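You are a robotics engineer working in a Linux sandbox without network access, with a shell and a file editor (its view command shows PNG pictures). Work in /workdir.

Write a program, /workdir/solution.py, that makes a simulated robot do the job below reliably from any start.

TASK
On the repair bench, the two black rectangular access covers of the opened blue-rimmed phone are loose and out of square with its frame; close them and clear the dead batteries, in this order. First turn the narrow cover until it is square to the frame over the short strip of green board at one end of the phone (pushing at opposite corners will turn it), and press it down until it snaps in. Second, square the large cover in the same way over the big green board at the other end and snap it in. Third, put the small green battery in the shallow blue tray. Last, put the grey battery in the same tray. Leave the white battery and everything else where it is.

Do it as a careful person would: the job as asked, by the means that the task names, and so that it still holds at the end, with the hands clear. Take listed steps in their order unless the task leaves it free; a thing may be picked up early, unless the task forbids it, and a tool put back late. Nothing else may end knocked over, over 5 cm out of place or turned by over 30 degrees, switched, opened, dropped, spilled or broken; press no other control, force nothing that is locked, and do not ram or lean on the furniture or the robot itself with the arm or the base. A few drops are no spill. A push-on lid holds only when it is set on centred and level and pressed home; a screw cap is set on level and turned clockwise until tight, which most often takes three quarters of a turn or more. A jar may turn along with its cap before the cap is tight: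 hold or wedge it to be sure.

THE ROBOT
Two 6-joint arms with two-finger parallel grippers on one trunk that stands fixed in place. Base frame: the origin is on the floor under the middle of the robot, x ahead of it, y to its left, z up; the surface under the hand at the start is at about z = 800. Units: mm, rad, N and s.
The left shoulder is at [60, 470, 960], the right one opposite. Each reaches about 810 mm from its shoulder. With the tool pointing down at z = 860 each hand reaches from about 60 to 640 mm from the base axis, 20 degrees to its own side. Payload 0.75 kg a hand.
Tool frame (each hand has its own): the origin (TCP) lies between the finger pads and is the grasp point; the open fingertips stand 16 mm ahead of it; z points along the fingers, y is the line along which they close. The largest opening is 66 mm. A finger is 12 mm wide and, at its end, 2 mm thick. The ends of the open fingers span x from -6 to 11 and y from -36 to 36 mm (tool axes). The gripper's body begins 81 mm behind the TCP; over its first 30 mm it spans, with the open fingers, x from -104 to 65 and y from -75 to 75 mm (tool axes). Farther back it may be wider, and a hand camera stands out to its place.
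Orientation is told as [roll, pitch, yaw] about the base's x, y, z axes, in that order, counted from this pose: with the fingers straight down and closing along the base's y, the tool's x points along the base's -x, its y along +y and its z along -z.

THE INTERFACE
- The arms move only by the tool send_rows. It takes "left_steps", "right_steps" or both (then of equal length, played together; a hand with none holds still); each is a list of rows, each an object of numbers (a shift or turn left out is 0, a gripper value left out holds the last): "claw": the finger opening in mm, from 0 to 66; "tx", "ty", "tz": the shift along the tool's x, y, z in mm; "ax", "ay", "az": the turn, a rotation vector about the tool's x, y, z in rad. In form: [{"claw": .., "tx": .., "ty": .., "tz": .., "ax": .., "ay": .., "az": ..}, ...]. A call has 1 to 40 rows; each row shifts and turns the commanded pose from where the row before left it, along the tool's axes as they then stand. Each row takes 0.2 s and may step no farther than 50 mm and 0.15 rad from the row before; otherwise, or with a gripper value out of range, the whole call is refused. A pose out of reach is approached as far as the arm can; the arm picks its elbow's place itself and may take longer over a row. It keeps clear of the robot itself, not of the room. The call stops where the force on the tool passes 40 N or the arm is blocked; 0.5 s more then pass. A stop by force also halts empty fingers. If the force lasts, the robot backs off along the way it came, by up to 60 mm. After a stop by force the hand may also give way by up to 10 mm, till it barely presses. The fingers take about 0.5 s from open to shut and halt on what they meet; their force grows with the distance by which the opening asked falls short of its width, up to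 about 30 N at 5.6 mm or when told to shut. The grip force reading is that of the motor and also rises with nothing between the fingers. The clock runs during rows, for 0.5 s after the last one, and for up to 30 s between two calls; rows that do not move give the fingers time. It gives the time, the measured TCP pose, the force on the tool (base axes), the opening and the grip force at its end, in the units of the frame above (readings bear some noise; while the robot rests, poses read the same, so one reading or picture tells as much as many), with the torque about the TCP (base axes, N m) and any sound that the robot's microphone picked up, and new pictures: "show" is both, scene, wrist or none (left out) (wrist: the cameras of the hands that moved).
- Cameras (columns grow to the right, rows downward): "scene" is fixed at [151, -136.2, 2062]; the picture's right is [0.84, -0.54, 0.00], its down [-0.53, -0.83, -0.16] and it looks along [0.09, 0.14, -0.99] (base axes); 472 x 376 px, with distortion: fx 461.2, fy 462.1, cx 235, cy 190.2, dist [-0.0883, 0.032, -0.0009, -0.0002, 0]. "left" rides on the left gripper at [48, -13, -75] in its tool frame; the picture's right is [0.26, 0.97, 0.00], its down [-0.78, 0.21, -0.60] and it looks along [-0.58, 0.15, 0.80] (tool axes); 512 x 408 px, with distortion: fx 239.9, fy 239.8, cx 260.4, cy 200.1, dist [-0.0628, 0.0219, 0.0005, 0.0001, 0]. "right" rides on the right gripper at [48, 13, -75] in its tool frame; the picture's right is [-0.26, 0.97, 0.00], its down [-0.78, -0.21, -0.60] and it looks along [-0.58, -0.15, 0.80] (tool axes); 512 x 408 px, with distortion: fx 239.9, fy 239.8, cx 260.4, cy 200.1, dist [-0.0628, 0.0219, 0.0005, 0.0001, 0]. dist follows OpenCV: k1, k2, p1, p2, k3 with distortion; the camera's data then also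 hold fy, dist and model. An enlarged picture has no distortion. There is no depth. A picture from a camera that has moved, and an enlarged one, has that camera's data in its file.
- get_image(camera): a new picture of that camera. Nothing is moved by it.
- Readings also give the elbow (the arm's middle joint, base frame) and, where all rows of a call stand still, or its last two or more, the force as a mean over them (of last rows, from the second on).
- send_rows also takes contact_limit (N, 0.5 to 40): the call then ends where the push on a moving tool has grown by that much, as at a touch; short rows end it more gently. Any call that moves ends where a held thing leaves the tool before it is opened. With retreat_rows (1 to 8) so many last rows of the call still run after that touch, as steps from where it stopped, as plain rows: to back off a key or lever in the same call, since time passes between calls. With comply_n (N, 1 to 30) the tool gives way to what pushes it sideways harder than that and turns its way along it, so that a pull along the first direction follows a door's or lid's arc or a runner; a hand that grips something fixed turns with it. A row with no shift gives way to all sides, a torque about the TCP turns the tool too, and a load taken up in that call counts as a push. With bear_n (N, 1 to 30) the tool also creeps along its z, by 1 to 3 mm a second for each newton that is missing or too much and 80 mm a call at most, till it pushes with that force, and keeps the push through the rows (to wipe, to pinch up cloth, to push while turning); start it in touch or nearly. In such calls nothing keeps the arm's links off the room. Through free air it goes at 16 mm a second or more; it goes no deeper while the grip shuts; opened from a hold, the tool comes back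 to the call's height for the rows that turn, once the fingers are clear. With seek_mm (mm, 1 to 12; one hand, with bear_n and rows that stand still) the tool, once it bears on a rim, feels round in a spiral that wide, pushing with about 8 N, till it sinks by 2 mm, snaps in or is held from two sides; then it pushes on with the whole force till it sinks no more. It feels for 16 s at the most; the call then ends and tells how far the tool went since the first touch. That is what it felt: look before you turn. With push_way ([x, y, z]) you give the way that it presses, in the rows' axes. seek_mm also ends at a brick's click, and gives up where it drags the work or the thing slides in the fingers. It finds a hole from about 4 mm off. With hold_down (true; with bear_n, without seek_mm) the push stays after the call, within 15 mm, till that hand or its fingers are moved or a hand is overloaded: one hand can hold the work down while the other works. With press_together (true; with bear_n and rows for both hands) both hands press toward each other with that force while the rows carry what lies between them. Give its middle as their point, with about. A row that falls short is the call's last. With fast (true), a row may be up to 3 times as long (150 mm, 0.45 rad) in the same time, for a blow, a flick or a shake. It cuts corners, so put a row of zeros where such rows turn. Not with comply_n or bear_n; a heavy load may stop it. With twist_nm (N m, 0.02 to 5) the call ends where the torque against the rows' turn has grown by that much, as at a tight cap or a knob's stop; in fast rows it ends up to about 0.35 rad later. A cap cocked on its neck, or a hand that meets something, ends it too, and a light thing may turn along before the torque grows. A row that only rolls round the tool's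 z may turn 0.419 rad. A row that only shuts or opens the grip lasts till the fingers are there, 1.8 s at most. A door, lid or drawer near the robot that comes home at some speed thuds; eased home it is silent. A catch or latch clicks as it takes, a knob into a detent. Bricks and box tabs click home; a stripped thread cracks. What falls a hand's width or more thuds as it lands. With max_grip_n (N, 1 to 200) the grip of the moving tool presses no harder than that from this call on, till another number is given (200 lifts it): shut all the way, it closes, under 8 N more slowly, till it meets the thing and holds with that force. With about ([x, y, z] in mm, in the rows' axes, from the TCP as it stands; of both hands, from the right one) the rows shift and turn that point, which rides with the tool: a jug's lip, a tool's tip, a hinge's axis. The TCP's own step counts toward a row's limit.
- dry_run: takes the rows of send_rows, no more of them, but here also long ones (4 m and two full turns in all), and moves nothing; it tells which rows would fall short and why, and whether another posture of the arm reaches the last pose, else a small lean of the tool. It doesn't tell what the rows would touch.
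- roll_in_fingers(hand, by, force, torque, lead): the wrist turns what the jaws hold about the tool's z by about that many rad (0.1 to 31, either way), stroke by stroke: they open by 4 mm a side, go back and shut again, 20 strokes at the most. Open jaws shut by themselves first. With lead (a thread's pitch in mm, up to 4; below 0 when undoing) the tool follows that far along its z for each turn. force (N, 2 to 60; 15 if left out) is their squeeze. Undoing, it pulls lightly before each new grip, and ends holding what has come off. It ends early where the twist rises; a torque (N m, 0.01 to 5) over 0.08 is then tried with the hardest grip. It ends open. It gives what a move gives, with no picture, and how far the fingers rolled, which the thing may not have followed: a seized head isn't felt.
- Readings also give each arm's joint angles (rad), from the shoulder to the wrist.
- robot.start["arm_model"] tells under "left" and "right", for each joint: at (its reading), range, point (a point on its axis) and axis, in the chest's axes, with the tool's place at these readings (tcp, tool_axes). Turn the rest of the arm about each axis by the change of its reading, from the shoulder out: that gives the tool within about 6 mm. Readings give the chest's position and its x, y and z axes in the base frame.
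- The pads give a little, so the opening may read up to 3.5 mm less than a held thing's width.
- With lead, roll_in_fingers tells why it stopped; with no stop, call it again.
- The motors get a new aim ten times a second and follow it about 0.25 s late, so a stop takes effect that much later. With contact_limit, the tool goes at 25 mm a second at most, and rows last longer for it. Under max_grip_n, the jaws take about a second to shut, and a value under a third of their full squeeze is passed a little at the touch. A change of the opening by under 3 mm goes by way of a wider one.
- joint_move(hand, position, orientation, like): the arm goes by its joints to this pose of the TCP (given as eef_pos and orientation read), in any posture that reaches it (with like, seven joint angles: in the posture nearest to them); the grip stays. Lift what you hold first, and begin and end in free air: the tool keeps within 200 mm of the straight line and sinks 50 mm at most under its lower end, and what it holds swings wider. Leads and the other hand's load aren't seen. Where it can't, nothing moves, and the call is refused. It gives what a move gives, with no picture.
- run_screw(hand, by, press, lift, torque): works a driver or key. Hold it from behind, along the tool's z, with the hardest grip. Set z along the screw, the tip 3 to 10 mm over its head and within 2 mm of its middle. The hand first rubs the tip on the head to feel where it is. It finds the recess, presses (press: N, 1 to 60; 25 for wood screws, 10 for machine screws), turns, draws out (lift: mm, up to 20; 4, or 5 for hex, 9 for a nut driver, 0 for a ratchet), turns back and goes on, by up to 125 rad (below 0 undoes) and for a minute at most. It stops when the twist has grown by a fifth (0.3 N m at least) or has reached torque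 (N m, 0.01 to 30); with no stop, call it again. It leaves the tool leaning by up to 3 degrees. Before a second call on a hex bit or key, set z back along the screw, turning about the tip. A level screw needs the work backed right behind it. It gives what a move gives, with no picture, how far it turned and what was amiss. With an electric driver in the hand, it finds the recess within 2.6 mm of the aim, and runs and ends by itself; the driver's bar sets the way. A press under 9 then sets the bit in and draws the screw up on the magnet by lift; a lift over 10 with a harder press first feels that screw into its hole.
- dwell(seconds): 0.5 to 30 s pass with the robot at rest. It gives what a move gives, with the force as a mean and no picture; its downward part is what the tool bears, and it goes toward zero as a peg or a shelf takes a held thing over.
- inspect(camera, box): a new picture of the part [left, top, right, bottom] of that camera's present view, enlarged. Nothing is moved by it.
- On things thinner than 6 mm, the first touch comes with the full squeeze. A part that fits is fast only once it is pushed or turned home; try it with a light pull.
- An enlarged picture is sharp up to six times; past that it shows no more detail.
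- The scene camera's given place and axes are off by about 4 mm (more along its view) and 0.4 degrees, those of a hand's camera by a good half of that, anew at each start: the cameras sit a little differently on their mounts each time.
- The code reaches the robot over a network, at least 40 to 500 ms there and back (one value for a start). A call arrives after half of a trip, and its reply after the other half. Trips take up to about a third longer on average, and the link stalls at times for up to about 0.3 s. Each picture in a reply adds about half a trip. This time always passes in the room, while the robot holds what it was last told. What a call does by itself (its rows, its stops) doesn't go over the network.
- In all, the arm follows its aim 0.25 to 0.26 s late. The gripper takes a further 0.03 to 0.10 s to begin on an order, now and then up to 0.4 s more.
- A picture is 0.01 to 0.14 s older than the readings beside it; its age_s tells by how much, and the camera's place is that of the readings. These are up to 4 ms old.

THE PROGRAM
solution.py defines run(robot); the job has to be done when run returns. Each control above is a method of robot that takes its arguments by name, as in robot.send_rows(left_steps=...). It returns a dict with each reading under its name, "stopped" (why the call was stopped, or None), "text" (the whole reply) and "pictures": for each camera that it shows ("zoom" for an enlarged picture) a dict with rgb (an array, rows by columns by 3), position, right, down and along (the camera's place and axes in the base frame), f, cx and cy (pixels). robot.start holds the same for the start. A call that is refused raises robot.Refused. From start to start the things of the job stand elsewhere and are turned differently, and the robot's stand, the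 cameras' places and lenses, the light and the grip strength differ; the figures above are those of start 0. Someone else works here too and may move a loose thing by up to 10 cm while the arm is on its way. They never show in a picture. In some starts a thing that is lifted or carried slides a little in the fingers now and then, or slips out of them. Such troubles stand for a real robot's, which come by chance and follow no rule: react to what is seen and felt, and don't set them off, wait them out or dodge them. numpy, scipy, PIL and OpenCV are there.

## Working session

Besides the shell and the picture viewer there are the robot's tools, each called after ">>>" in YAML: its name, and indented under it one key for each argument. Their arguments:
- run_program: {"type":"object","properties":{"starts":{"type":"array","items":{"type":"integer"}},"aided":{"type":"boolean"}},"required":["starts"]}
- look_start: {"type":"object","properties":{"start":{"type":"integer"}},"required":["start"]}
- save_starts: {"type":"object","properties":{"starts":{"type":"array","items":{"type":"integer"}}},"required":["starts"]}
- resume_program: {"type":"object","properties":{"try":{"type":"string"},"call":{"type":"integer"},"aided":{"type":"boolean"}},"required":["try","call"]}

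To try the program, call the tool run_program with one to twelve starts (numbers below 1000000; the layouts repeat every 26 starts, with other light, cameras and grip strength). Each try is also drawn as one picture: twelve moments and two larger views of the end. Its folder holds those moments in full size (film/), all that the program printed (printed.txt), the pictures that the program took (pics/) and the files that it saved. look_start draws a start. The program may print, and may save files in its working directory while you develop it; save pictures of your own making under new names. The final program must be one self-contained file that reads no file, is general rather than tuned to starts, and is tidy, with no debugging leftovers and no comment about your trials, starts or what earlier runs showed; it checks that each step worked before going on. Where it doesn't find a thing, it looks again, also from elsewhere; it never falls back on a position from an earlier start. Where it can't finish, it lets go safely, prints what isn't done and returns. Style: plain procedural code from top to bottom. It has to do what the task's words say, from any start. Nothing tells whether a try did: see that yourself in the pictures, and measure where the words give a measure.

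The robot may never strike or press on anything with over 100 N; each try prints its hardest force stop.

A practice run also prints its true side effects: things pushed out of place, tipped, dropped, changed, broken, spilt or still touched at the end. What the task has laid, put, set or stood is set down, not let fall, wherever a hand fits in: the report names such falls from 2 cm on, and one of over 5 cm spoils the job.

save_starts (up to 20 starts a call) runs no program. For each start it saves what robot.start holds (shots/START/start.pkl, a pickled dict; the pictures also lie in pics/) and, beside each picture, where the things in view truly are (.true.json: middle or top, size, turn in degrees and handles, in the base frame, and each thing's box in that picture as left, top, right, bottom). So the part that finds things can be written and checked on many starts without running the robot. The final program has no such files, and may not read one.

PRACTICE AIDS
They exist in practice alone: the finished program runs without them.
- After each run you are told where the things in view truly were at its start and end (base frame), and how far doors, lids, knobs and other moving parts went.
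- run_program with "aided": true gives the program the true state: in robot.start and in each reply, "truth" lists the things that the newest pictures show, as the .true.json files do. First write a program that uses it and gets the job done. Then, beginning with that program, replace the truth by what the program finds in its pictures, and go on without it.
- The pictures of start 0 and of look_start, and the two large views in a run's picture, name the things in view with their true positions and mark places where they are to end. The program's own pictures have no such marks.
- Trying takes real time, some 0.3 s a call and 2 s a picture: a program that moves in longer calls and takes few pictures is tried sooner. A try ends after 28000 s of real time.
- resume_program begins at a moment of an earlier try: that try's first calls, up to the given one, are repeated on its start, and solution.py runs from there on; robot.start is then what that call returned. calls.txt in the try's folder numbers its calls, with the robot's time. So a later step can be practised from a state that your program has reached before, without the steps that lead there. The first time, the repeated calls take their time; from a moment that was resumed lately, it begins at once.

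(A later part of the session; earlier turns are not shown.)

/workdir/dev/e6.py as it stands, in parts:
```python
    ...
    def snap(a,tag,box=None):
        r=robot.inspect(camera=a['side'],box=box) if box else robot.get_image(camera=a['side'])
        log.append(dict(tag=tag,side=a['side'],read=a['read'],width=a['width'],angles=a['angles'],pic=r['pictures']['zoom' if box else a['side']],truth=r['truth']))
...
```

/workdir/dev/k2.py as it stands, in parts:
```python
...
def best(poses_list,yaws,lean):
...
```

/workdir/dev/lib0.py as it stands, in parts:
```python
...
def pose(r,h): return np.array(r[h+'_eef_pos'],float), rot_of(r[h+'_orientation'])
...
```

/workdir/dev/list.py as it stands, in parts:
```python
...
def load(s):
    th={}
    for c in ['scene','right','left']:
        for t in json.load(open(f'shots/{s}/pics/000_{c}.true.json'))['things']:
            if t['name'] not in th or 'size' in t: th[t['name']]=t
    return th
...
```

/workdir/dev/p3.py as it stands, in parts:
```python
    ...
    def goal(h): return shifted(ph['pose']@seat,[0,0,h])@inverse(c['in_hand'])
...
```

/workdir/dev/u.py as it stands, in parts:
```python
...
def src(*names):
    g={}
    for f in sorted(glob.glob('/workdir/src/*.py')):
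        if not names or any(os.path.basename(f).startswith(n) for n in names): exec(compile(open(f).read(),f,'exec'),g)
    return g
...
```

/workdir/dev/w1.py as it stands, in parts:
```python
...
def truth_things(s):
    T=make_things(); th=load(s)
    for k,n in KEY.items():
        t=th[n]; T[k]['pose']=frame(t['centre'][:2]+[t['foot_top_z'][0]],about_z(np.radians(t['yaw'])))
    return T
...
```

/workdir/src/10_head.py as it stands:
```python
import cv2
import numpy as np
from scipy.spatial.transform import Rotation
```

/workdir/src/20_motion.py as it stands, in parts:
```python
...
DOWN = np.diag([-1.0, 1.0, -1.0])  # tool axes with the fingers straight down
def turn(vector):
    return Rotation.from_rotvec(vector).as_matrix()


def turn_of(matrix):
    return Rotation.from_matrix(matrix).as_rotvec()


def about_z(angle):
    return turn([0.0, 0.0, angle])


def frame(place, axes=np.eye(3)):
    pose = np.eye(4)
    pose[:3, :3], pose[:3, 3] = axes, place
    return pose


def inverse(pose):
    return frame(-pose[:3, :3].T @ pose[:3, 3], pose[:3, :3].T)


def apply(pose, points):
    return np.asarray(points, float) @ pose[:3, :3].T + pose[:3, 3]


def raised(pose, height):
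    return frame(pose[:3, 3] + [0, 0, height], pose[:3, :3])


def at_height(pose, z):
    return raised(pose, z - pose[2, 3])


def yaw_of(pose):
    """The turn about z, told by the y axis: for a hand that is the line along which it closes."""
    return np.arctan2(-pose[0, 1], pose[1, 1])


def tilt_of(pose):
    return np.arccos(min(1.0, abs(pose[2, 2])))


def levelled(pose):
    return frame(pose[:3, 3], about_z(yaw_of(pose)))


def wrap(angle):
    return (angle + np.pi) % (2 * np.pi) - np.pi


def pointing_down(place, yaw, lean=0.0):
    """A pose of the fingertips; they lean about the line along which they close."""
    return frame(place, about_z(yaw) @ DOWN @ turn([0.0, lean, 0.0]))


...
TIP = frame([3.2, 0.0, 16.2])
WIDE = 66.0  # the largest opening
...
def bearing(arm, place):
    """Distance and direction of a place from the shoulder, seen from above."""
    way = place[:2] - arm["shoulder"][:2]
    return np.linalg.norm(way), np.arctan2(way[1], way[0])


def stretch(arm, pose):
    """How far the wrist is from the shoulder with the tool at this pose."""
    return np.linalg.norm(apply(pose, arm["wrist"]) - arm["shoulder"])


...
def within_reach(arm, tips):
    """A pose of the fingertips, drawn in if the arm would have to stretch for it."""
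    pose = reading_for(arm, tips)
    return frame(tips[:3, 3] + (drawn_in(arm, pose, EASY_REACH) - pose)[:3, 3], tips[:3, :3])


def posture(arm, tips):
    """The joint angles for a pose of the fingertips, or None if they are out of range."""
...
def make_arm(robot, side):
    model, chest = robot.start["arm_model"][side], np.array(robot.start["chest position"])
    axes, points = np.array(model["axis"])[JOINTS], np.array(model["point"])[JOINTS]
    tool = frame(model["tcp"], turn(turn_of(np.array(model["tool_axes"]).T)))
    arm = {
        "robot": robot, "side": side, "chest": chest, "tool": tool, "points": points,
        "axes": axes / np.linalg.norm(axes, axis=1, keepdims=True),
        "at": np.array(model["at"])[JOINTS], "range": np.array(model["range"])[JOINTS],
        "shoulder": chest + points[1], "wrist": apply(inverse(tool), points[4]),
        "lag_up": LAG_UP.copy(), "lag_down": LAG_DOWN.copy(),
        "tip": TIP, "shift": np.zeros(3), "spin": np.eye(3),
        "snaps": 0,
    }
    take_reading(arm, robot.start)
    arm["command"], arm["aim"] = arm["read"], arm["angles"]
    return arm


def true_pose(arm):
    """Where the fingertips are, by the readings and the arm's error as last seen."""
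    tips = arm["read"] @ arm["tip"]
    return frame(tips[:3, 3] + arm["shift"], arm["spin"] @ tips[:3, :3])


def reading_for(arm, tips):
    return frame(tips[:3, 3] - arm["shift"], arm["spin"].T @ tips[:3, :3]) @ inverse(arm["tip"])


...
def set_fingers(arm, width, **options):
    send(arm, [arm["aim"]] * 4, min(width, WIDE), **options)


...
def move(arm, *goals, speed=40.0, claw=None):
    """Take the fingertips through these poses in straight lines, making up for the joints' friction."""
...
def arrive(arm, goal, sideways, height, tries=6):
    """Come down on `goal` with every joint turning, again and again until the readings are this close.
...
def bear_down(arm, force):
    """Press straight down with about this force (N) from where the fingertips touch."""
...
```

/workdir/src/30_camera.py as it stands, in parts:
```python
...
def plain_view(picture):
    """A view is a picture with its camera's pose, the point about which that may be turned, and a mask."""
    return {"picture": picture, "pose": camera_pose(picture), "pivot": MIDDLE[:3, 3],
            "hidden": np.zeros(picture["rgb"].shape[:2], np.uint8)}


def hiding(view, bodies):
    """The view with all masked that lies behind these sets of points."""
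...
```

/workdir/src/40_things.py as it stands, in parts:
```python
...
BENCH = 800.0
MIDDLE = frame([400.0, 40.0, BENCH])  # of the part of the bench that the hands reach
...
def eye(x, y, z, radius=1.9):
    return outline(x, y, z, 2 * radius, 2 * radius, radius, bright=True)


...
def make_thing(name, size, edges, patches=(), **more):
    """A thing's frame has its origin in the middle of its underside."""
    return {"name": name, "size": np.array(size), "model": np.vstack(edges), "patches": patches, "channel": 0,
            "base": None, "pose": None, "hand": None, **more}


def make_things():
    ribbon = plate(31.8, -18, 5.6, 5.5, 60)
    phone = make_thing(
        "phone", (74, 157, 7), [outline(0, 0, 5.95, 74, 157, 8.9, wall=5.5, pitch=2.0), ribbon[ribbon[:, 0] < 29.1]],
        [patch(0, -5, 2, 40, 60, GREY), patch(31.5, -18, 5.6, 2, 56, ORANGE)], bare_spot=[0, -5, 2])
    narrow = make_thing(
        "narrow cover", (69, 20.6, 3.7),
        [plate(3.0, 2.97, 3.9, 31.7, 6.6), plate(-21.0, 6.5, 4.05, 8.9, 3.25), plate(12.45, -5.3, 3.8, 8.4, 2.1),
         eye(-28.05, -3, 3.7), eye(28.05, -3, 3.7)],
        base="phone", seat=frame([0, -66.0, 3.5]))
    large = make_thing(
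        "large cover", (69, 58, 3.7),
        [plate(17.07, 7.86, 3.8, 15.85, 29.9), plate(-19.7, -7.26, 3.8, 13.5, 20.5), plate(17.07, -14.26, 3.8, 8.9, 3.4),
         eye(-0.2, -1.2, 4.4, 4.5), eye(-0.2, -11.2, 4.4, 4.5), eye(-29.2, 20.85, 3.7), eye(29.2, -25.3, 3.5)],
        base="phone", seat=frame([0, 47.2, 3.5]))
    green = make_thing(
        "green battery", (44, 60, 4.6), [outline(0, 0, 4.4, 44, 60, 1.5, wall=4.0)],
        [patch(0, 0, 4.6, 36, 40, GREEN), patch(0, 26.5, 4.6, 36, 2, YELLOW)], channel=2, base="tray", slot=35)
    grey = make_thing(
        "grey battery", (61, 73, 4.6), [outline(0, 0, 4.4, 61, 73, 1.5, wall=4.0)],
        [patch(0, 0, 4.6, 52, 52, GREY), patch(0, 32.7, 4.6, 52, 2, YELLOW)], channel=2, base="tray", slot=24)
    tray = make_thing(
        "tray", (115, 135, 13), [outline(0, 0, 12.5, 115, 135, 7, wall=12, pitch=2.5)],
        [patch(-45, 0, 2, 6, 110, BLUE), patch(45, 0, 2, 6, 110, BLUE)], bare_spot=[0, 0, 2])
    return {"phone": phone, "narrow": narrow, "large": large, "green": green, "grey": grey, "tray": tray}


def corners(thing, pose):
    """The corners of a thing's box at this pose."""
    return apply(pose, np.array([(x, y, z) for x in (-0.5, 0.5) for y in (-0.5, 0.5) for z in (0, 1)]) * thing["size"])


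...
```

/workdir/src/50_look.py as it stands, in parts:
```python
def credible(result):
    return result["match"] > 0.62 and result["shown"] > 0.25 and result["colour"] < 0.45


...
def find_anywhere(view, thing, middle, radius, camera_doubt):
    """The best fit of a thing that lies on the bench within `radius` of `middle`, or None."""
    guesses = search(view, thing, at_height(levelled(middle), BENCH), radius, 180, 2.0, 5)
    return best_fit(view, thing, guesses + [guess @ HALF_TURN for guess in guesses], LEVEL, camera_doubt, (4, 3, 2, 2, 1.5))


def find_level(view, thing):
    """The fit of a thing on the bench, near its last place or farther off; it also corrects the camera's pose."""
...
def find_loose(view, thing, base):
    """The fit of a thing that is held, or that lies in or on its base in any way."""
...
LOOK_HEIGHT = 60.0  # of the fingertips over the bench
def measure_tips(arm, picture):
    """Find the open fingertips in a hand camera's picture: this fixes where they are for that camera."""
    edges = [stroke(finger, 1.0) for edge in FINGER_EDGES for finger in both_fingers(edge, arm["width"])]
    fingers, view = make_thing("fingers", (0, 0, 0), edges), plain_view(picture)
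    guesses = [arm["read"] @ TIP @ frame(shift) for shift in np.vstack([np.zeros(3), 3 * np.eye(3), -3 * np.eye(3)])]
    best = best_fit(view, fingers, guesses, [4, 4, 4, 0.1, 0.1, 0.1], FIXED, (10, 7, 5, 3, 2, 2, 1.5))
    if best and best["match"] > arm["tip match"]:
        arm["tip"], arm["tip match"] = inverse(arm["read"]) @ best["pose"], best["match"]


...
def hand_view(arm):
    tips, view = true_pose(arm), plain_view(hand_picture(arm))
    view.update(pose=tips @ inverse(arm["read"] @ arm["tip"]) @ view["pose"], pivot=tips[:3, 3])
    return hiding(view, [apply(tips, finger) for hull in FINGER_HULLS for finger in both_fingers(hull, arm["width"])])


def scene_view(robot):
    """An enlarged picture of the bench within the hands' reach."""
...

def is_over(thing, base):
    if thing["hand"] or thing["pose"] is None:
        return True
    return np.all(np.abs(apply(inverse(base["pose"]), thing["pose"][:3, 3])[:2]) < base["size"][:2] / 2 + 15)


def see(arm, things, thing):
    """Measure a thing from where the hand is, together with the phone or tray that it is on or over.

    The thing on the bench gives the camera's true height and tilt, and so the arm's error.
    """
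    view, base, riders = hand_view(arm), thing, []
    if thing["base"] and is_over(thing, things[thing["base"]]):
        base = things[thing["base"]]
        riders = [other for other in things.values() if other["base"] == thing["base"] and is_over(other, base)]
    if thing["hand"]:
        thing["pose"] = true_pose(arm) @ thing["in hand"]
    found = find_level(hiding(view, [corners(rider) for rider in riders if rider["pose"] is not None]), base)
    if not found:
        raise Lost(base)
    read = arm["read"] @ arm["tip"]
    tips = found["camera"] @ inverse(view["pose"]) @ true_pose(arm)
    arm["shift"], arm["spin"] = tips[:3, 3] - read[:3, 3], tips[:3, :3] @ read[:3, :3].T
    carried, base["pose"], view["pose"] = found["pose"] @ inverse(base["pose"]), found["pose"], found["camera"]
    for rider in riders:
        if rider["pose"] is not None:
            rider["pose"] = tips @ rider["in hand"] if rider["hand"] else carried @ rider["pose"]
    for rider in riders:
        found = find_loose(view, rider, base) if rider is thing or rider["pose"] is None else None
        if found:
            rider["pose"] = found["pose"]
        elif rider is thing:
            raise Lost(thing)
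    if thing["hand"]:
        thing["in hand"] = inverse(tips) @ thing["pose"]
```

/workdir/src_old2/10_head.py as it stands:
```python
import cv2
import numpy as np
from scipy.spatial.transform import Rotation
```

```bash
cd /workdir && python3 - <<'EOF'
s=open('src/50_look.py').read()
i=s.index('def is_over(')
s=s[:i]+'''def is_over(thing, base):
    if thing["hand"] or thing["pose"] is None:
        return True
    return np.all(np.abs(apply(inverse(base["pose"]), thing["pose"][:3, 3])[:2]) < base["size"][:2] / 2 + 15)


def see(arm, things, thing):
    """Measure a thing from where the hand is, with the phone or tray that it is on or over. False if it isn't seen.

    What lies on the bench gives the camera's true height and tilt, and so the arm's error.
    """
    view, base, riders = hand_view(arm), thing, []
    if thing["base"] and is_over(thing, things[thing["base"]]):
        base = things[thing["base"]]
        riders = [other for other in things.values() if other["base"] == thing["base"] and is_over(other, base)]
    if thing["hand"]:
        thing["pose"] = true_pose(arm) @ thing["in hand"]
    known = [rider for rider in riders if rider["pose"] is not None]
    found = find_level(hiding(view, [corners(rider, rider["pose"]) for rider in known]), base)
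    if not found:
        return False
    read, tips = arm["read"] @ arm["tip"], found["camera"] @ inverse(view["pose"]) @ true_pose(arm)
    arm["shift"], arm["spin"] = tips[:3, 3] - read[:3, 3], tips[:3, :3] @ read[:3, :3].T
    for rider in known:
        rider["pose"] = tips @ rider["in hand"] if rider["hand"] else found["pose"] @ inverse(base["pose"]) @ rider["pose"]
    base["pose"], view["pose"] = found["pose"], found["camera"]
    for rider in riders:
        if rider is thing or rider["pose"] is None:
            found = find_loose(view, rider, base)
            if found:
                rider["pose"] = found["pose"]
            elif rider is thing:
                return False
    if thing["hand"]:
        thing["in hand"] = inverse(tips) @ thing["pose"]
    return True


def must_see(arm, things, thing):
    if not see(arm, things, thing):
        raise RuntimeError(f"lost sight of the {thing['name']}")


def withdraw(arm, height=LOOK_HEIGHT):
    """Lift the hand to this height over the bench, at first straight up, and only then open it."""
    now = true_pose(arm)
    if now[2, 3] < BENCH + 25:
        move(arm, raised(now, 18))
    if now[2, 3] < BENCH + height - 15:
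        move(arm, within_reach(arm, at_height(now, BENCH + height)), speed=120, claw=WIDE)


def park(arm):
    """Take the hand out of the way and out of the fixed camera's view of the bench."""
    place = np.array([340.0, np.copysign(420.0, arm["shoulder"][1]), BENCH + 220])
    if np.linalg.norm(true_pose(arm)[:3, 3] - place) > 40:
        withdraw(arm)
        move(arm, pointing_down(place, 0.0), speed=200, claw=WIDE)


def clear_way(arms, arm):
    for other in arms:
        if other is not arm:
            park(other)


def survey(arms, things, arm=None):
    """Look over the whole bench with the fixed camera, or with this arm's."""
    clear_way(arms, arm)
    if arm:
        withdraw(arm)
        move(arm, pointing_down([380.0, np.copysign(110.0, arm["shoulder"][1]), BENCH + 230], 0.0), speed=200, claw=WIDE)
    view = hand_view(arm) if arm else scene_view(arms[0]["robot"])
    for key in ("phone", "tray", "green", "grey"):
        found = find_anywhere(view, things[key], MIDDLE, 380, HAND_CAMERA if arm else SCENE_CAMERA)
        if found:
            things[key]["pose"] = found["pose"]
    things["narrow"]["pose"] = things["large"]["pose"] = None


def hover(arms, pose, height):
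    """Bring the nearer hand over this pose, square to it; returns its arm."""
    arm = min(arms, key=lambda arm: bearing(arm, pose[:3, 3])[0])
    clear_way(arms, arm)
    outward = bearing(arm, pose[:3, 3])[1]
    yaw = outward + wrap(2 * (yaw_of(pose) - outward)) / 2
    withdraw(arm)
    move(arm, within_reach(arm, pointing_down(np.r_[pose[:2, 3], BENCH + height], yaw)), speed=160, claw=WIDE)
    return arm


def look_over(arms, things, thing):
    """Find a thing from above; if it isn't where it was, or its base is unknown, search with each camera in turn."""
    base = things[thing["base"]]
    for round_, looker in enumerate([None, None, *arms]):
        if round_ > 0:
            survey(arms, things, looker)
        if base["pose"] is not None:
            for height in (LOOK_HEIGHT, 2.2 * LOOK_HEIGHT):
                if see(hover(arms, (base if thing["pose"] is None else thing)["pose"], height), things, thing):
                    return
    raise RuntimeError(f"cannot find the {thing['name']} or the {base['name']}")


'''
open('src/50_look.py','w').write(s)
s=open('src/20_motion.py').read()
s=s.replace('''"tip": TIP, "shift"''','''"tip": TIP, "tip match": 0.0, "shift"''')
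open('src/20_motion.py','w').write(s)
EOF
cat > src/60_handle.py <<'EOF'
# ---------------------------------------------------------------- handling things

GRIP = 20.0  # N
CARRY_HEIGHT = 22.0  # of a carried thing over the bench: just clear of the tray's rim


def gap(thing, pose, other):
    """How far apart the thing's corners are at these two poses, seen from above."""
    return np.linalg.norm((corners(thing, pose) - corners(thing, other))[:, :2], axis=1).max()


def settled(pose):
    """A measured pose without a tilt that is too small to be real."""
    return levelled(pose) if tilt_of(pose) < 0.06 else pose


def width_at(thing, grasp):
    return np.abs(grasp[:2, 1]) @ thing["size"][:2]


def crowded(things, thing, grasp):
    """Whether an open finger would come down on a neighbour of the thing."""
    fingers = apply(thing["pose"] @ grasp, [(0, side * (width_at(thing, grasp) / 2 + 5), 0) for side in (-1, 1)])
    for other in things.values():
        if other is not thing and "seat" not in other and other["pose"] is not None and not is_over(thing, other):
            if np.all(np.abs(apply(inverse(other["pose"]), fingers)[:, :2]) < other["size"][:2] / 2 + 6, axis=1).any():
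                return True
    return False


def easiest_carry(arms, things, thing, spots, leans):
    """The best arm, grasp (in the thing's frame) and spot (in its base's), and the arm's stretch at both ends."""
    base, plans = things[thing["base"]], []
    for arm, quarter, lean in itertools.product(arms, range(4), leans):
        grasp = pointing_down([0, 0, 0.5 + 4.7 * abs(np.sin(lean))], quarter * np.pi / 2, lean)
        if width_at(thing, grasp) > WIDE - 4:
            continue
        awkward = 3 * abs(lean) + (lean < 0) + width_at(thing, grasp) / 40 + 6 * crowded(things, thing, grasp)
        for spot in spots:
            ends = [levelled(thing["pose"]) @ grasp, base["pose"] @ spot @ grasp]
            postures = [posture(arm, within_reach(arm, end)) for end in ends]
            if all(angles is not None for angles in postures):
                stretches = np.array([stretch(arm, reading_for(arm, end)) for end in ends])
                cost = awkward + 0.3 * abs(postures[0][5] - postures[1][5]) + max(0, stretches.max() - 555) / 8
                plans.append((cost + 50 * (stretches.max() > WORK_REACH), arm, grasp, spot, stretches))
    if not plans:
        raise RuntimeError(f"no way to take the {thing['name']}")
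    return min(plans, key=lambda plan: plan[0])[1:]


def slide(arms, things, thing, shift):
    """Slide a thing over the bench with the fingertips resting on it."""
    arm = hover(arms, thing["pose"], LOOK_HEIGHT)
    must_see(arm, things, thing)
    place = apply(thing["pose"], thing["bare spot"])
    distance, outward = bearing(arm, place)
    tips = pointing_down(place, outward, -0.4 if distance + max(0, shift @ about_z(outward)[:, 0]) > 555 else 0.0)
    move(arm, raised(tips, 20), speed=80, claw=22)
    move(arm, raised(tips, -2), raised(frame(shift) @ tips, -2), speed=25)
    withdraw(arm)
    for other in things.values():
        if other["pose"] is not None and other["base"] and things[other["base"]] is thing and is_over(other, thing):
            other["pose"] = frame(shift) @ other["pose"]
    thing["pose"] = frame(shift) @ thing["pose"]
    thing["slid"] = thing["slid"] + shift


def prepare(arms, things, thing, spots, leans):
    """Find a thing and the way to carry it, first drawing nearer what is out of reach."""
    base = things[thing["base"]]
    for _ in range(4):
        look_over(arms, things, thing)
        arm, grasp, spot, stretches = easiest_carry(arms, things, thing, spots, leans)
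        if stretches.max() <= WORK_REACH:
            clear_way(arms, arm)
            return arm, grasp, spot
        far = thing if stretches[0] > stretches[1] and not is_over(thing, base) else base
        inward = -about_z(bearing(arm, far["pose"][:3, 3])[1])[:, 0]
        slide(arms, things, far, inward * min(40.0, stretches.max() - WORK_REACH + 8))
    raise RuntimeError(f"the {thing['name']} stays out of reach")


def come_over(arm, things, thing, grasp):
    """Bring the open fingers close over a thing, looking on the way; returns the fingertips' pose on it."""
    withdraw(arm)
    for height, speed in ((45, 160), (14, 50)):
        planned = thing["pose"]
        move(arm, raised(settled(planned) @ grasp, height), speed=speed, claw=WIDE)
        must_see(arm, things, thing)
        if gap(thing, thing["pose"], planned) > 25:
            raise RuntimeError(f"the {thing['name']} has moved")
    return settled(thing["pose"]) @ grasp


def check_hold(arm, thing, width):
    if abs(arm["width"] + 1 - width) > 4.5:
        raise RuntimeError(f"the {thing['name']} is not in the fingers")


def pick_up(arm, things, thing, grasp):
    tips, width = come_over(arm, things, thing, grasp), width_at(thing, grasp)
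    set_fingers(arm, width + 8)
    arrive(arm, tips, 1.2, 0.7, tries=4)
    thing["hand"], thing["in hand"] = arm["side"], inverse(grasp)
    set_fingers(arm, 0, max_grip_n=GRIP)
    check_hold(arm, thing, width)
    thing["in hand"] = frame([0, 0, true_pose(arm)[2, 3] - tips[2, 3]]) @ inverse(grasp)
    move(arm, at_height(true_pose(arm), max(BENCH + CARRY_HEIGHT, tips[2, 3] + 10)), speed=25)
    check_hold(arm, thing, width)


def release(arm, thing):
    thing["pose"], thing["hand"] = true_pose(arm) @ thing["in hand"], None
    set_fingers(arm, arm["width"] + 6)
    withdraw(arm)


def set_down(arm, things, thing, spot, tolerance):
    """Carry the held thing to a spot on its base, and let it go once it is seen to be there."""
    base, width = things[thing["base"]], arm["width"] + 1
    for attempt in range(10):
        target = base["pose"] @ spot
        tips = target @ inverse(thing["in hand"])
        tips[2, 3] = max(tips[2, 3], target[2, 3])
        near = attempt > 0 and gap(thing, thing["pose"], target) < 8
        if near:
            arrive(arm, tips, 0.75 * tolerance, 1.0, tries=8)
        else:
            over = raised(tips, BENCH + CARRY_HEIGHT - target[2, 3])
            move(arm, at_height(true_pose(arm), over[2, 3]), over, speed=80)
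        check_hold(arm, thing, width)
        must_see(arm, things, thing)
        if near and gap(thing, thing["pose"], base["pose"] @ spot) < tolerance * (1 + attempt / 20):
            break
    release(arm, thing)


def let_go(arms, things):
    """Set down whatever is still held, right where it is, and lift the hands."""
    for arm in arms:
        for thing in things.values():
            if thing["hand"] == arm["side"]:
                now = true_pose(arm)
                if arm["width"] > 2 and now[2, 3] > BENCH + 9:
                    move(arm, at_height(now, BENCH + 7), speed=25)
                release(arm, thing)
                thing["pose"] = at_height(levelled(thing["pose"]), BENCH + 3)
        withdraw(arm)


EOF
cat > src/70_job.py <<'EOF'
# ---------------------------------------------------------------- the job


def off_seat(things, cover):
    """The cover's pose in the frame of its seat."""
    return inverse(things["phone"]["pose"] @ cover["seat"]) @ cover["pose"]


def lies_in_seat(things, cover):
    off = off_seat(things, cover)
    return gap(cover, off, np.eye(4)) < 2.5 and off[2, 3] < 1.2


def press_in(arm, things, cover, grasp):
    tips = raised(come_over(arm, things, cover, grasp), cover["size"][2])
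    if not lies_in_seat(things, cover):
        raise RuntimeError(f"the {cover['name']} does not lie in its seat")
    set_fingers(arm, 5)
    arrive(arm, tips, 1.5, 1.5, tries=3)
    for force in (6, 12, 20):
        if not arm["snaps"]:
            bear_down(arm, force)
    withdraw(arm)


def close_cover(arms, things, cover):
    """Turn a cover square over its seat, lay it in and press it until it is heard to snap."""
    arm, grasp, seat = prepare(arms, things, cover, [cover["seat"]], [0.0])
    if not lies_in_seat(things, cover):
        pick_up(arm, things, cover, grasp)
        set_down(arm, things, cover, raised(seat, 4.2), 0.6)
        cover["pose"] = at_height(cover["pose"], BENCH + seat[2, 3])
    press_in(arm, things, cover, grasp)
    must_see(arm, things, cover)
    if not (any(arm["snaps"] for arm in arms) and lies_in_seat(things, cover)):
        raise RuntimeError(f"the {cover['name']} has not snapped in")


def in_tray(things, battery):
    box = corners(battery, inverse(things["tray"]["pose"]) @ battery["pose"])
    return np.all(np.abs(box[:, :2]) < things["tray"]["size"][:2] / 2) and box[::2, 2].max() < 9


def put_in_tray(arms, things, battery):
    """Lay a battery in one half of the tray, across it."""
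    tray, other = things["tray"], things["grey" if battery is things["green"] else "green"]
    sides = [-1, 1]
    if tray["pose"] is not None and other["pose"] is not None and is_over(other, tray):
        sides = [-np.sign(apply(inverse(tray["pose"]), other["pose"][:3, 3])[1])]
    spots = [frame([0, side * battery["slot"], 2.5], about_z(way * np.pi / 2)) for side in sides for way in (-1, 1)]
    arm, grasp, spot = prepare(arms, things, battery, spots, [0.0, 0.25, -0.25, 0.45, -0.45, 0.6])
    if not in_tray(things, battery):
        pick_up(arm, things, battery, grasp)
        set_down(arm, things, battery, spot, 2.5)
        must_see(arm, things, battery)
        if not in_tray(things, battery):
            raise RuntimeError(f"the {battery['name']} does not lie in the tray")


def run(robot):
    arms, things = [make_arm(robot, side) for side in ("right", "left")], make_things()
    steps = [(close_cover, "narrow"), (close_cover, "large"), (put_in_tray, "green"), (put_in_tray, "grey")]
    for arm in arms:
        measure_tips(arm, robot.start["pictures"][arm["side"]])
    setbacks = 0
    while steps and setbacks < 8:
        step, key = steps[0]
        try:
            let_go(arms, things)
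            step(arms, things, things[key])
        except (RuntimeError, robot.Refused) as trouble:
            print(f"Setback: {trouble}.")
            setbacks += 1
        else:
            steps, setbacks = steps[1:], 0
            for arm in arms:
                arm["snaps"] = 0
    let_go(arms, things)
    clear_way(arms, None)
    print("Not done: " + ", ".join(things[key]["name"] for _, key in steps) if steps else "All done.")
EOF
sed -i 's/^import cv2/import itertools\n\nimport cv2/' src/10_head.py
sed -i 's/^EASY_REACH, LONG_REACH = .*/EASY_REACH, WORK_REACH, LONG_REACH = 570.0, 585.0, 592.0  # from the shoulder to the wrist/' src/20_motion.py
python3 - <<'EOF'
s=open('/workdir/src/40_things.py').read()
s=s.replace('''ORANGE)], bare_spot=[0, -5, 2])''','''ORANGE)], floor=[0, -5, 2])''').replace('bare_spot=[0, 0, 2]','floor=[0, 0, 2]')
s=s.replace('''"base": None, "pose": None, "hand": None, **more}''','''"floor": [0, 0, size[2]], "base": None, "pose": None, "hand": None, "slid": np.zeros(3), **more}''')
open('/workdir/src/40_things.py','w').write(s)
s=open('/workdir/src/60_handle.py').read()
s=s.replace('thing["bare spot"]','thing["floor"]')
open('/workdir/src/60_handle.py','w').write(s)
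EOF
cat > dev/h.py <<'EOF'

# ---- dev harness
import pickle,time
np.set_printoptions(suppress=True,linewidth=200,precision=2)
KEY={'phone':'blue opened phone','narrow':'speaker cover','large':'board cover','green':'old green battery','grey':'worn grey battery','tray':'shallow blue tray'}
LOG=open('log.txt','w'); REC=[]; SEEN=[]; G={}
def note(*a): print(*a,file=LOG,flush=True)
def sh(p): return None if p is None else np.r_[p[:3,3],np.degrees(Rotation.from_matrix(p[:3,:3]).as_euler('xyz'))].round(1)
def sht(p): return sh(p@frame([0,0,0],DOWN))
class Spy:
    def __init__(s,r): s.r=r; s.start=r.start; s.Refused=r.Refused; s.last=r.start; s.n=0; s.t=0
    def __getattr__(s,n):
        def f(**k):
            rep=getattr(s.r,n)(**k); s.last=rep; s.n+=1; s.t=rep.get('time_s',s.t)
            REC.append((n,k,{a:b for a,b in rep.items() if a!='pictures'}))
            if rep.get('stopped'): note('   STOP',s.n,rep['stopped'])
            if rep.get('heard'): note('   HEARD',s.n,rep['heard'])
            return rep
        return f
def spy_on(name,after=None,before=None):
    old=globals()[name]
    def new(*a,**k):
        if before: before(*a,**k)
        try: r=old(*a,**k)
        except RuntimeError as e:
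            if name in ('close_cover','put_in_tray'): note('!! SETBACK',G['robot'].n,e)
            raise
        if after: after(r,*a,**k)
        return r
    new.__name__=name; globals()[name]=new
def res(r): return '-' if not r else '%.2f/%.2f/%.2f'%(r['match'],r['shown'],r['colour'])
Q=[]
spy_on('find_level',lambda r,v,t:Q.append(t['name'][:5]+' '+res(r)))
spy_on('find_loose',lambda r,v,t,b:Q.append(t['name'][:5]+' '+res(r)))
spy_on('find_anywhere',lambda r,v,t,*a:Q.append('(any '+t['name'][:5]+' '+res(r)+')'))
def _before_see(arm,things,thing):
    G['pre']=pickle.dumps(({k:v for k,v in arm.items() if k!='robot'},{k:{a:b for a,b in t.items() if a in('pose','hand','in hand')} for k,t in things.items()},thing['name']))
def _see(r,arm,things,thing):
    SEEN.append((G['robot'].n,G['pre']))
    b=things[thing['base']] if thing['base'] else None
    rel=sh(thing['pose'])
    if b and thing['pose'] is not None and is_over(thing,b): rel='rel %s base %s'%(sh(inverse(b['pose']@thing.get('seat',np.eye(4)))@thing['pose']),sh(b['pose'])[[0,1,5]])
    note(' ',G['robot'].n,arm['side'][0],'H' if thing['hand'] else '', 'z%.1f'%true_pose(arm)[2,3],' '.join(Q),rel,'err',np.r_[arm['shift'][2],np.degrees(turn_of(arm['spin']))[:2]].round(1),'' if r else 'NOT SEEN'); Q.clear()
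spy_on('see',_see,_before_see)
spy_on('survey',lambda r,arms,things,arm=None:(note('survey',G['robot'].n,' '.join(Q),[sh(t['pose'])[[0,1,5]] for t in things.values() if t['pose'] is not None]),Q.clear()))
spy_on('easiest_carry',lambda r,*a:note('plan',r[0]['side'],sht(r[1])[3:],sh(r[2])[[1,5]],r[3].round()))
spy_on('measure_tips',lambda r,arm,p:note('tips',arm['side'],round(arm['tip match'],2),sh(arm['tip'])[:3]))
for _n in ('close_cover','put_in_tray'): spy_on(_n,None,lambda arms,things,t:note('==',t['name'],G['robot'].n,'t',G['robot'].t))
spy_on('slide',None,lambda arms,things,t,s:note('slide',t['name'],s))
spy_on('bear_down',None,lambda arm,f:note('   press',f,G['robot'].n))
spy_on('check_hold',None,lambda arm,t,w:abs(arm['width']+1-w)>1.5 and note('   width',arm['width'],w))
def _arr(r,arm,goal,*a,**k): note('   arrive x%d'%(G['robot'].n-G['n0']),(true_pose(arm)[:3,3]-goal[:3,3]).round(1),'z%.1f'%goal[2,3])
spy_on('arrive',_arr,lambda *a,**k:G.update(n0=G['robot'].n))
_run=run
def run(robot):
    G['robot']=Spy(robot); t=time.process_time()
    try: _run(G['robot'])
    finally:
        note('END calls',G['robot'].n,'t',G['robot'].t,'cpu',round(time.process_time()-t)); pickle.dump(REC,open('rec.pkl','wb')); pickle.dump(SEEN,open('seen.pkl','wb'))
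EOF
echo > dev/none.py; dev/mk dev/none.py
cat > dev/w2.py <<'EOF'
from w1 import *
globals().update(src())
class R: pass
bad=0
for s in list(range(32))+[37,41,45,52]:
    r=R(); r.start=pickle.load(open(f'shots/{s}/start.pkl','rb')); T=truth_things(s); o=f'{s:2d} '
    for side in ('left','right'):
        a=make_arm(r,side); measure_tips(a,r.start['pictures'][side]); o+='%.2f '%a['tip match']
    if s<14:
      t0=time.time(); v=plain_view(r.start['pictures']['scene'])
      for k in ('phone','tray','green','grey'):
        f=find_anywhere(v,T[k],MIDDLE,380,SCENE_CAMERA)
        if f: d=inverse(T[k]['pose'])@f['pose']; o+='| %s %.2f %.2f d%.0f a%.0f '%(k,f['match'],f['colour'],np.hypot(*d[:2,3]),np.degrees(yaw_of(d)))
        else: o+='| %s - '%k
      o+='%.1fs'%(time.time()-t0)
    print(o)
EOF
python3 dev/w2.py
```

```text
 0 0.97 0.97 | phone - | tray 1.00 0.05 d6 a-0 | green - | grey 0.90 0.16 d8 a-0 7.9s
 1 0.94 0.93 | phone 0.81 0.24 d9 a0 | tray 0.74 0.02 d6 a-0 | green - | grey 1.00 0.35 d8 a-0 8.0s
 2 0.99 0.99 | phone 0.81 0.17 d8 a-0 | tray 0.96 0.05 d8 a180 | green 0.94 0.26 d9 a-0 | grey 0.99 0.05 d9 a0 8.5s
 3 0.99 1.00 | phone 0.87 0.23 d7 a-0 | tray 0.73 0.07 d7 a1 | green - | grey 0.70 0.16 d8 a-1 8.2s
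 4 0.88 0.94 | phone - | tray 0.86 0.14 d5 a-1 | green 0.97 0.22 d3 a0 | grey 0.69 0.42 d401 a145 7.2s
 5 0.98 0.99 | phone 0.85 0.38 d9 a-0 | tray 0.92 0.11 d9 a180 | green 1.00 0.31 d10 a0 | grey 1.00 0.09 d10 a0 7.7s
 6 1.00 0.95 | phone 0.80 0.10 d5 a-0 | tray 0.76 0.12 d6 a-179 | green 1.00 0.12 d7 a0 | grey 0.94 0.06 d8 a-0 8.2s
 7 0.99 0.97 | phone 0.66 0.19 d2 a0 | tray 0.99 0.28 d3 a180 | green 0.66 0.25 d4 a-0 | grey 1.00 0.20 d5 a0 8.8s
 8 0.94 0.98 | phone 0.80 0.39 d2 a-0 | tray 0.78 0.18 d1 a180 | green 1.00 0.35 d3 a-1 | grey 1.00 0.16 d4 a1 8.7s
 9 0.94 0.95 | phone - | tray 1.00 0.03 d3 a1 | green 0.88 0.30 d4 a-0 | grey 0.79 0.10 d1 a1 9.0s
10 0.94 0.99 | phone 0.79 0.12 d7 a-0 | tray 0.74 0.40 d5 a180 | green 1.00 0.20 d6 a-0 | grey 0.99 0.06 d5 a-0 10.3s
11 1.00 0.89 | phone 0.84 0.23 d3 a0 | tray 0.73 0.05 d4 a-0 | green 1.00 0.44 d3 a-1 | grey 1.00 0.09 d3 a0 8.0s
12 0.98 0.98 | phone 0.68 0.06 d2 a0 | tray 0.97 0.17 d2 a-1 | green 0.98 0.27 d1 a-0 | grey 0.65 0.09 d2 a0 8.6s
13 0.99 1.00 | phone - | tray 0.92 0.08 d7 a0 | green - | grey - 8.1s
14 0.97 0.98 
15 0.99 0.92 
16 0.99 0.97 
17 0.99 0.92 
18 0.92 0.97 
19 0.98 0.99 
20 0.97 1.00 
21 0.99 0.93 
22 0.96 0.98 
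23 0.95 0.99 
24 0.96 0.99 
25 1.00 1.00 
26 0.91 0.91 
27 0.96 0.97 
28 0.99 1.00 
29 0.99 0.91 
30 0.96 0.96 
31 0.97 0.98 
37 0.99 0.89 
41 0.99 1.00 
45 0.97 0.97 
52 0.97 0.97 
```

```bash
cd /workdir && python3 - <<'EOF'
s=open('src/50_look.py').read()
s=s.replace('radius, 180, 2.0, 5)','radius, 90, 2.0, 5)').replace('result["colour"] < 0.45','result["colour"] < 0.55')
s=s.replace('''    if best and best["match"] > arm["tip match"]:
        arm["tip"], arm["tip match"] = inverse(arm["read"]) @ best["pose"], best["match"]''','''    if best:
        arm["tip"] = inverse(arm["read"]) @ best["pose"]''')
open('src/50_look.py','w').write(s)
s=open('src/20_motion.py').read()
s=s.replace('''"tip match": 0.0, ''','')
open('src/20_motion.py','w').write(s)
s=open('dev/h.py').read()
s=s.replace("round(arm['tip match'],2),","")
open('dev/h.py','w').write(s)
EOF
dev/mk dev/none.py
```

```text
(no output)
```

>>> run_program:
  starts: [104,106]

```text
start 104: the program ran to its end; ended at 302 s after 162 calls; force stops 0; side effects: none; picture: runs/019_start104/film.png
truly, at the start (base frame, mm): blue opened phone middle [371.0, -143.0, 804.0], turned -90.0 degrees; old green battery middle [284.0, -15.0, 802.0], turned -110.0 degrees; shallow blue tray middle [463.0, 74.0, 806.0], turned -174.0 degrees; worn grey battery middle [320.0, 174.0, 802.0], turned -10.0 degrees; speaker cover middle [322.0, -144.0, 806.0], turned -124.0 degrees; board cover middle [425.0, -159.0, 809.0], turned -24.0 degrees; long tweezers middle [639.0, -203.0, 807.0], turned -88.0 degrees
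truly, at the end (base frame, mm): blue opened phone middle [361.0, -141.0, 804.0], turned -89.0 degrees; old green battery middle [284.0, -15.0, 802.0], turned -110.0 degrees; shallow blue tray middle [463.0, 74.0, 806.0], turned -174.0 degrees; worn grey battery middle [320.0, 174.0, 802.0], turned -10.0 degrees; red probe lead middle [498.0, 509.0, 802.0]; black probe lead middle [526.0, 510.0, 802.0]; board brush middle [620.0, 255.0, 807.0], turned -90.0 degrees; new white battery middle [600.0, -320.0, 806.0], turned -90.0 degrees; silver phone middle [640.0, -505.0, 804.0], turned -87.0 degrees; replacement display middle [640.0, -415.0, 801.0], turned -90.0 degrees; board cover middle [421.0, -157.0, 809.0], turned -23.0 degrees
truly, parts that move: tool drawer slides from 0 (shut) to 340 (open) mm: 0 at the start, 0 to 0 on the way, 0 at the end; multimeter dial turns from 0 (shut) to 60 (open) degrees: 0 at the start, 0 to 0 on the way, 0 at the end; soldering station key slides from 0 (shut) to 2 (open) mm: -0 at the start, -0 to -0 on the way, -0 at the end
Setback: the narrow cover does not lie in its seat.
Setback: the narrow cover is not in the fingers.
Setback: the narrow cover does not lie in its seat.
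Setback: the narrow cover is not in the fingers.
Setback: lost sight of the narrow cover.
solution.py:130: RuntimeWarning: invalid value encountered in sqrt
  excess = max(0.0, 1 - np.sqrt(limit ** 2 - way[2] ** 2) / np.hypot(way[0], way[1]))
Setback: lost sight of the narrow cover.
Setback: cannot find the narrow cover or the phone.
Setback: cannot find the narrow cover or the phone.
Not done: narrow cover, large cover, green battery, grey battery

start 106: the program ran to its end; ended at 402 s after 195 calls; force stops 0; side effects: none; picture: runs/019_start106/film.png
truly, at the start (base frame, mm): blue opened phone middle [435.0, -120.0, 804.0], turned -133.0 degrees; old green battery middle [326.0, 135.0, 802.0], turned -164.0 degrees; shallow blue tray middle [463.0, 123.0, 806.0], turned -82.0 degrees; worn grey battery middle [368.0, 240.0, 802.0], turned -92.0 degrees; speaker cover middle [399.0, -87.0, 806.0], turned -168.0 degrees; board cover middle [464.0, -169.0, 809.0], turned -67.0 degrees; board brush middle [620.0, 305.0, 807.0], turned -90.0 degrees; red probe lead middle [498.0, 559.0, 802.0]; black probe lead middle [526.0, 560.0, 802.0]; tool drawer middle [437.0, 461.0, 669.0], slid to 0.0 (shut 0.0, open 340.0); long tweezers middle [639.0, -153.0, 807.0], turned -88.0 degrees
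truly, at the end (base frame, mm): blue opened phone middle [485.0, -74.0, 806.0], turned -136.0 degrees; old green battery middle [326.0, 135.0, 802.0], turned -164.0 degrees; shallow blue tray middle [463.0, 123.0, 806.0], turned -82.0 degrees; worn grey battery middle [368.0, 240.0, 802.0], turned -92.0 degrees; red probe lead middle [498.0, 559.0, 802.0]; black probe lead middle [526.0, 560.0, 802.0]; silver phone middle [640.0, -455.0, 804.0], turned -87.0 degrees; new white battery middle [600.0, -270.0, 806.0], turned -90.0 degrees; replacement display middle [640.0, -365.0, 801.0], turned -90.0 degrees; board brush middle [620.0, 305.0, 807.0], turned -90.0 degrees; blue cleaning cloth middle [644.0, -568.0, 801.0]; board cover middle [511.0, -117.0, 812.0], turned -72.0 degrees; full glue tube middle [648.0, -205.0, 812.0], turned -90.0 degrees
truly, parts that move: tool drawer slides from 0 (shut) to 340 (open) mm: 0 at the start, 0 to 0 on the way, 0 at the end; multimeter dial turns from 0 (shut) to 60 (open) degrees: 0 at the start, 0 to 0 on the way, 0 at the end
Setback: lost sight of the narrow cover.
Setback: the narrow cover stays out of reach.
Setback: lost sight of the narrow cover.
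Setback: lost sight of the narrow cover.
Setback: the narrow cover does not lie in its seat.
Setback: the narrow cover is not in the fingers.
Setback: lost sight of the narrow cover.
Setback: the right hand was stopped: stopped in row 4 (right hand): the held thing left the tool; the commanded pose is now the measured one.
Not done: narrow cover, large cover, green battery, grey battery
```

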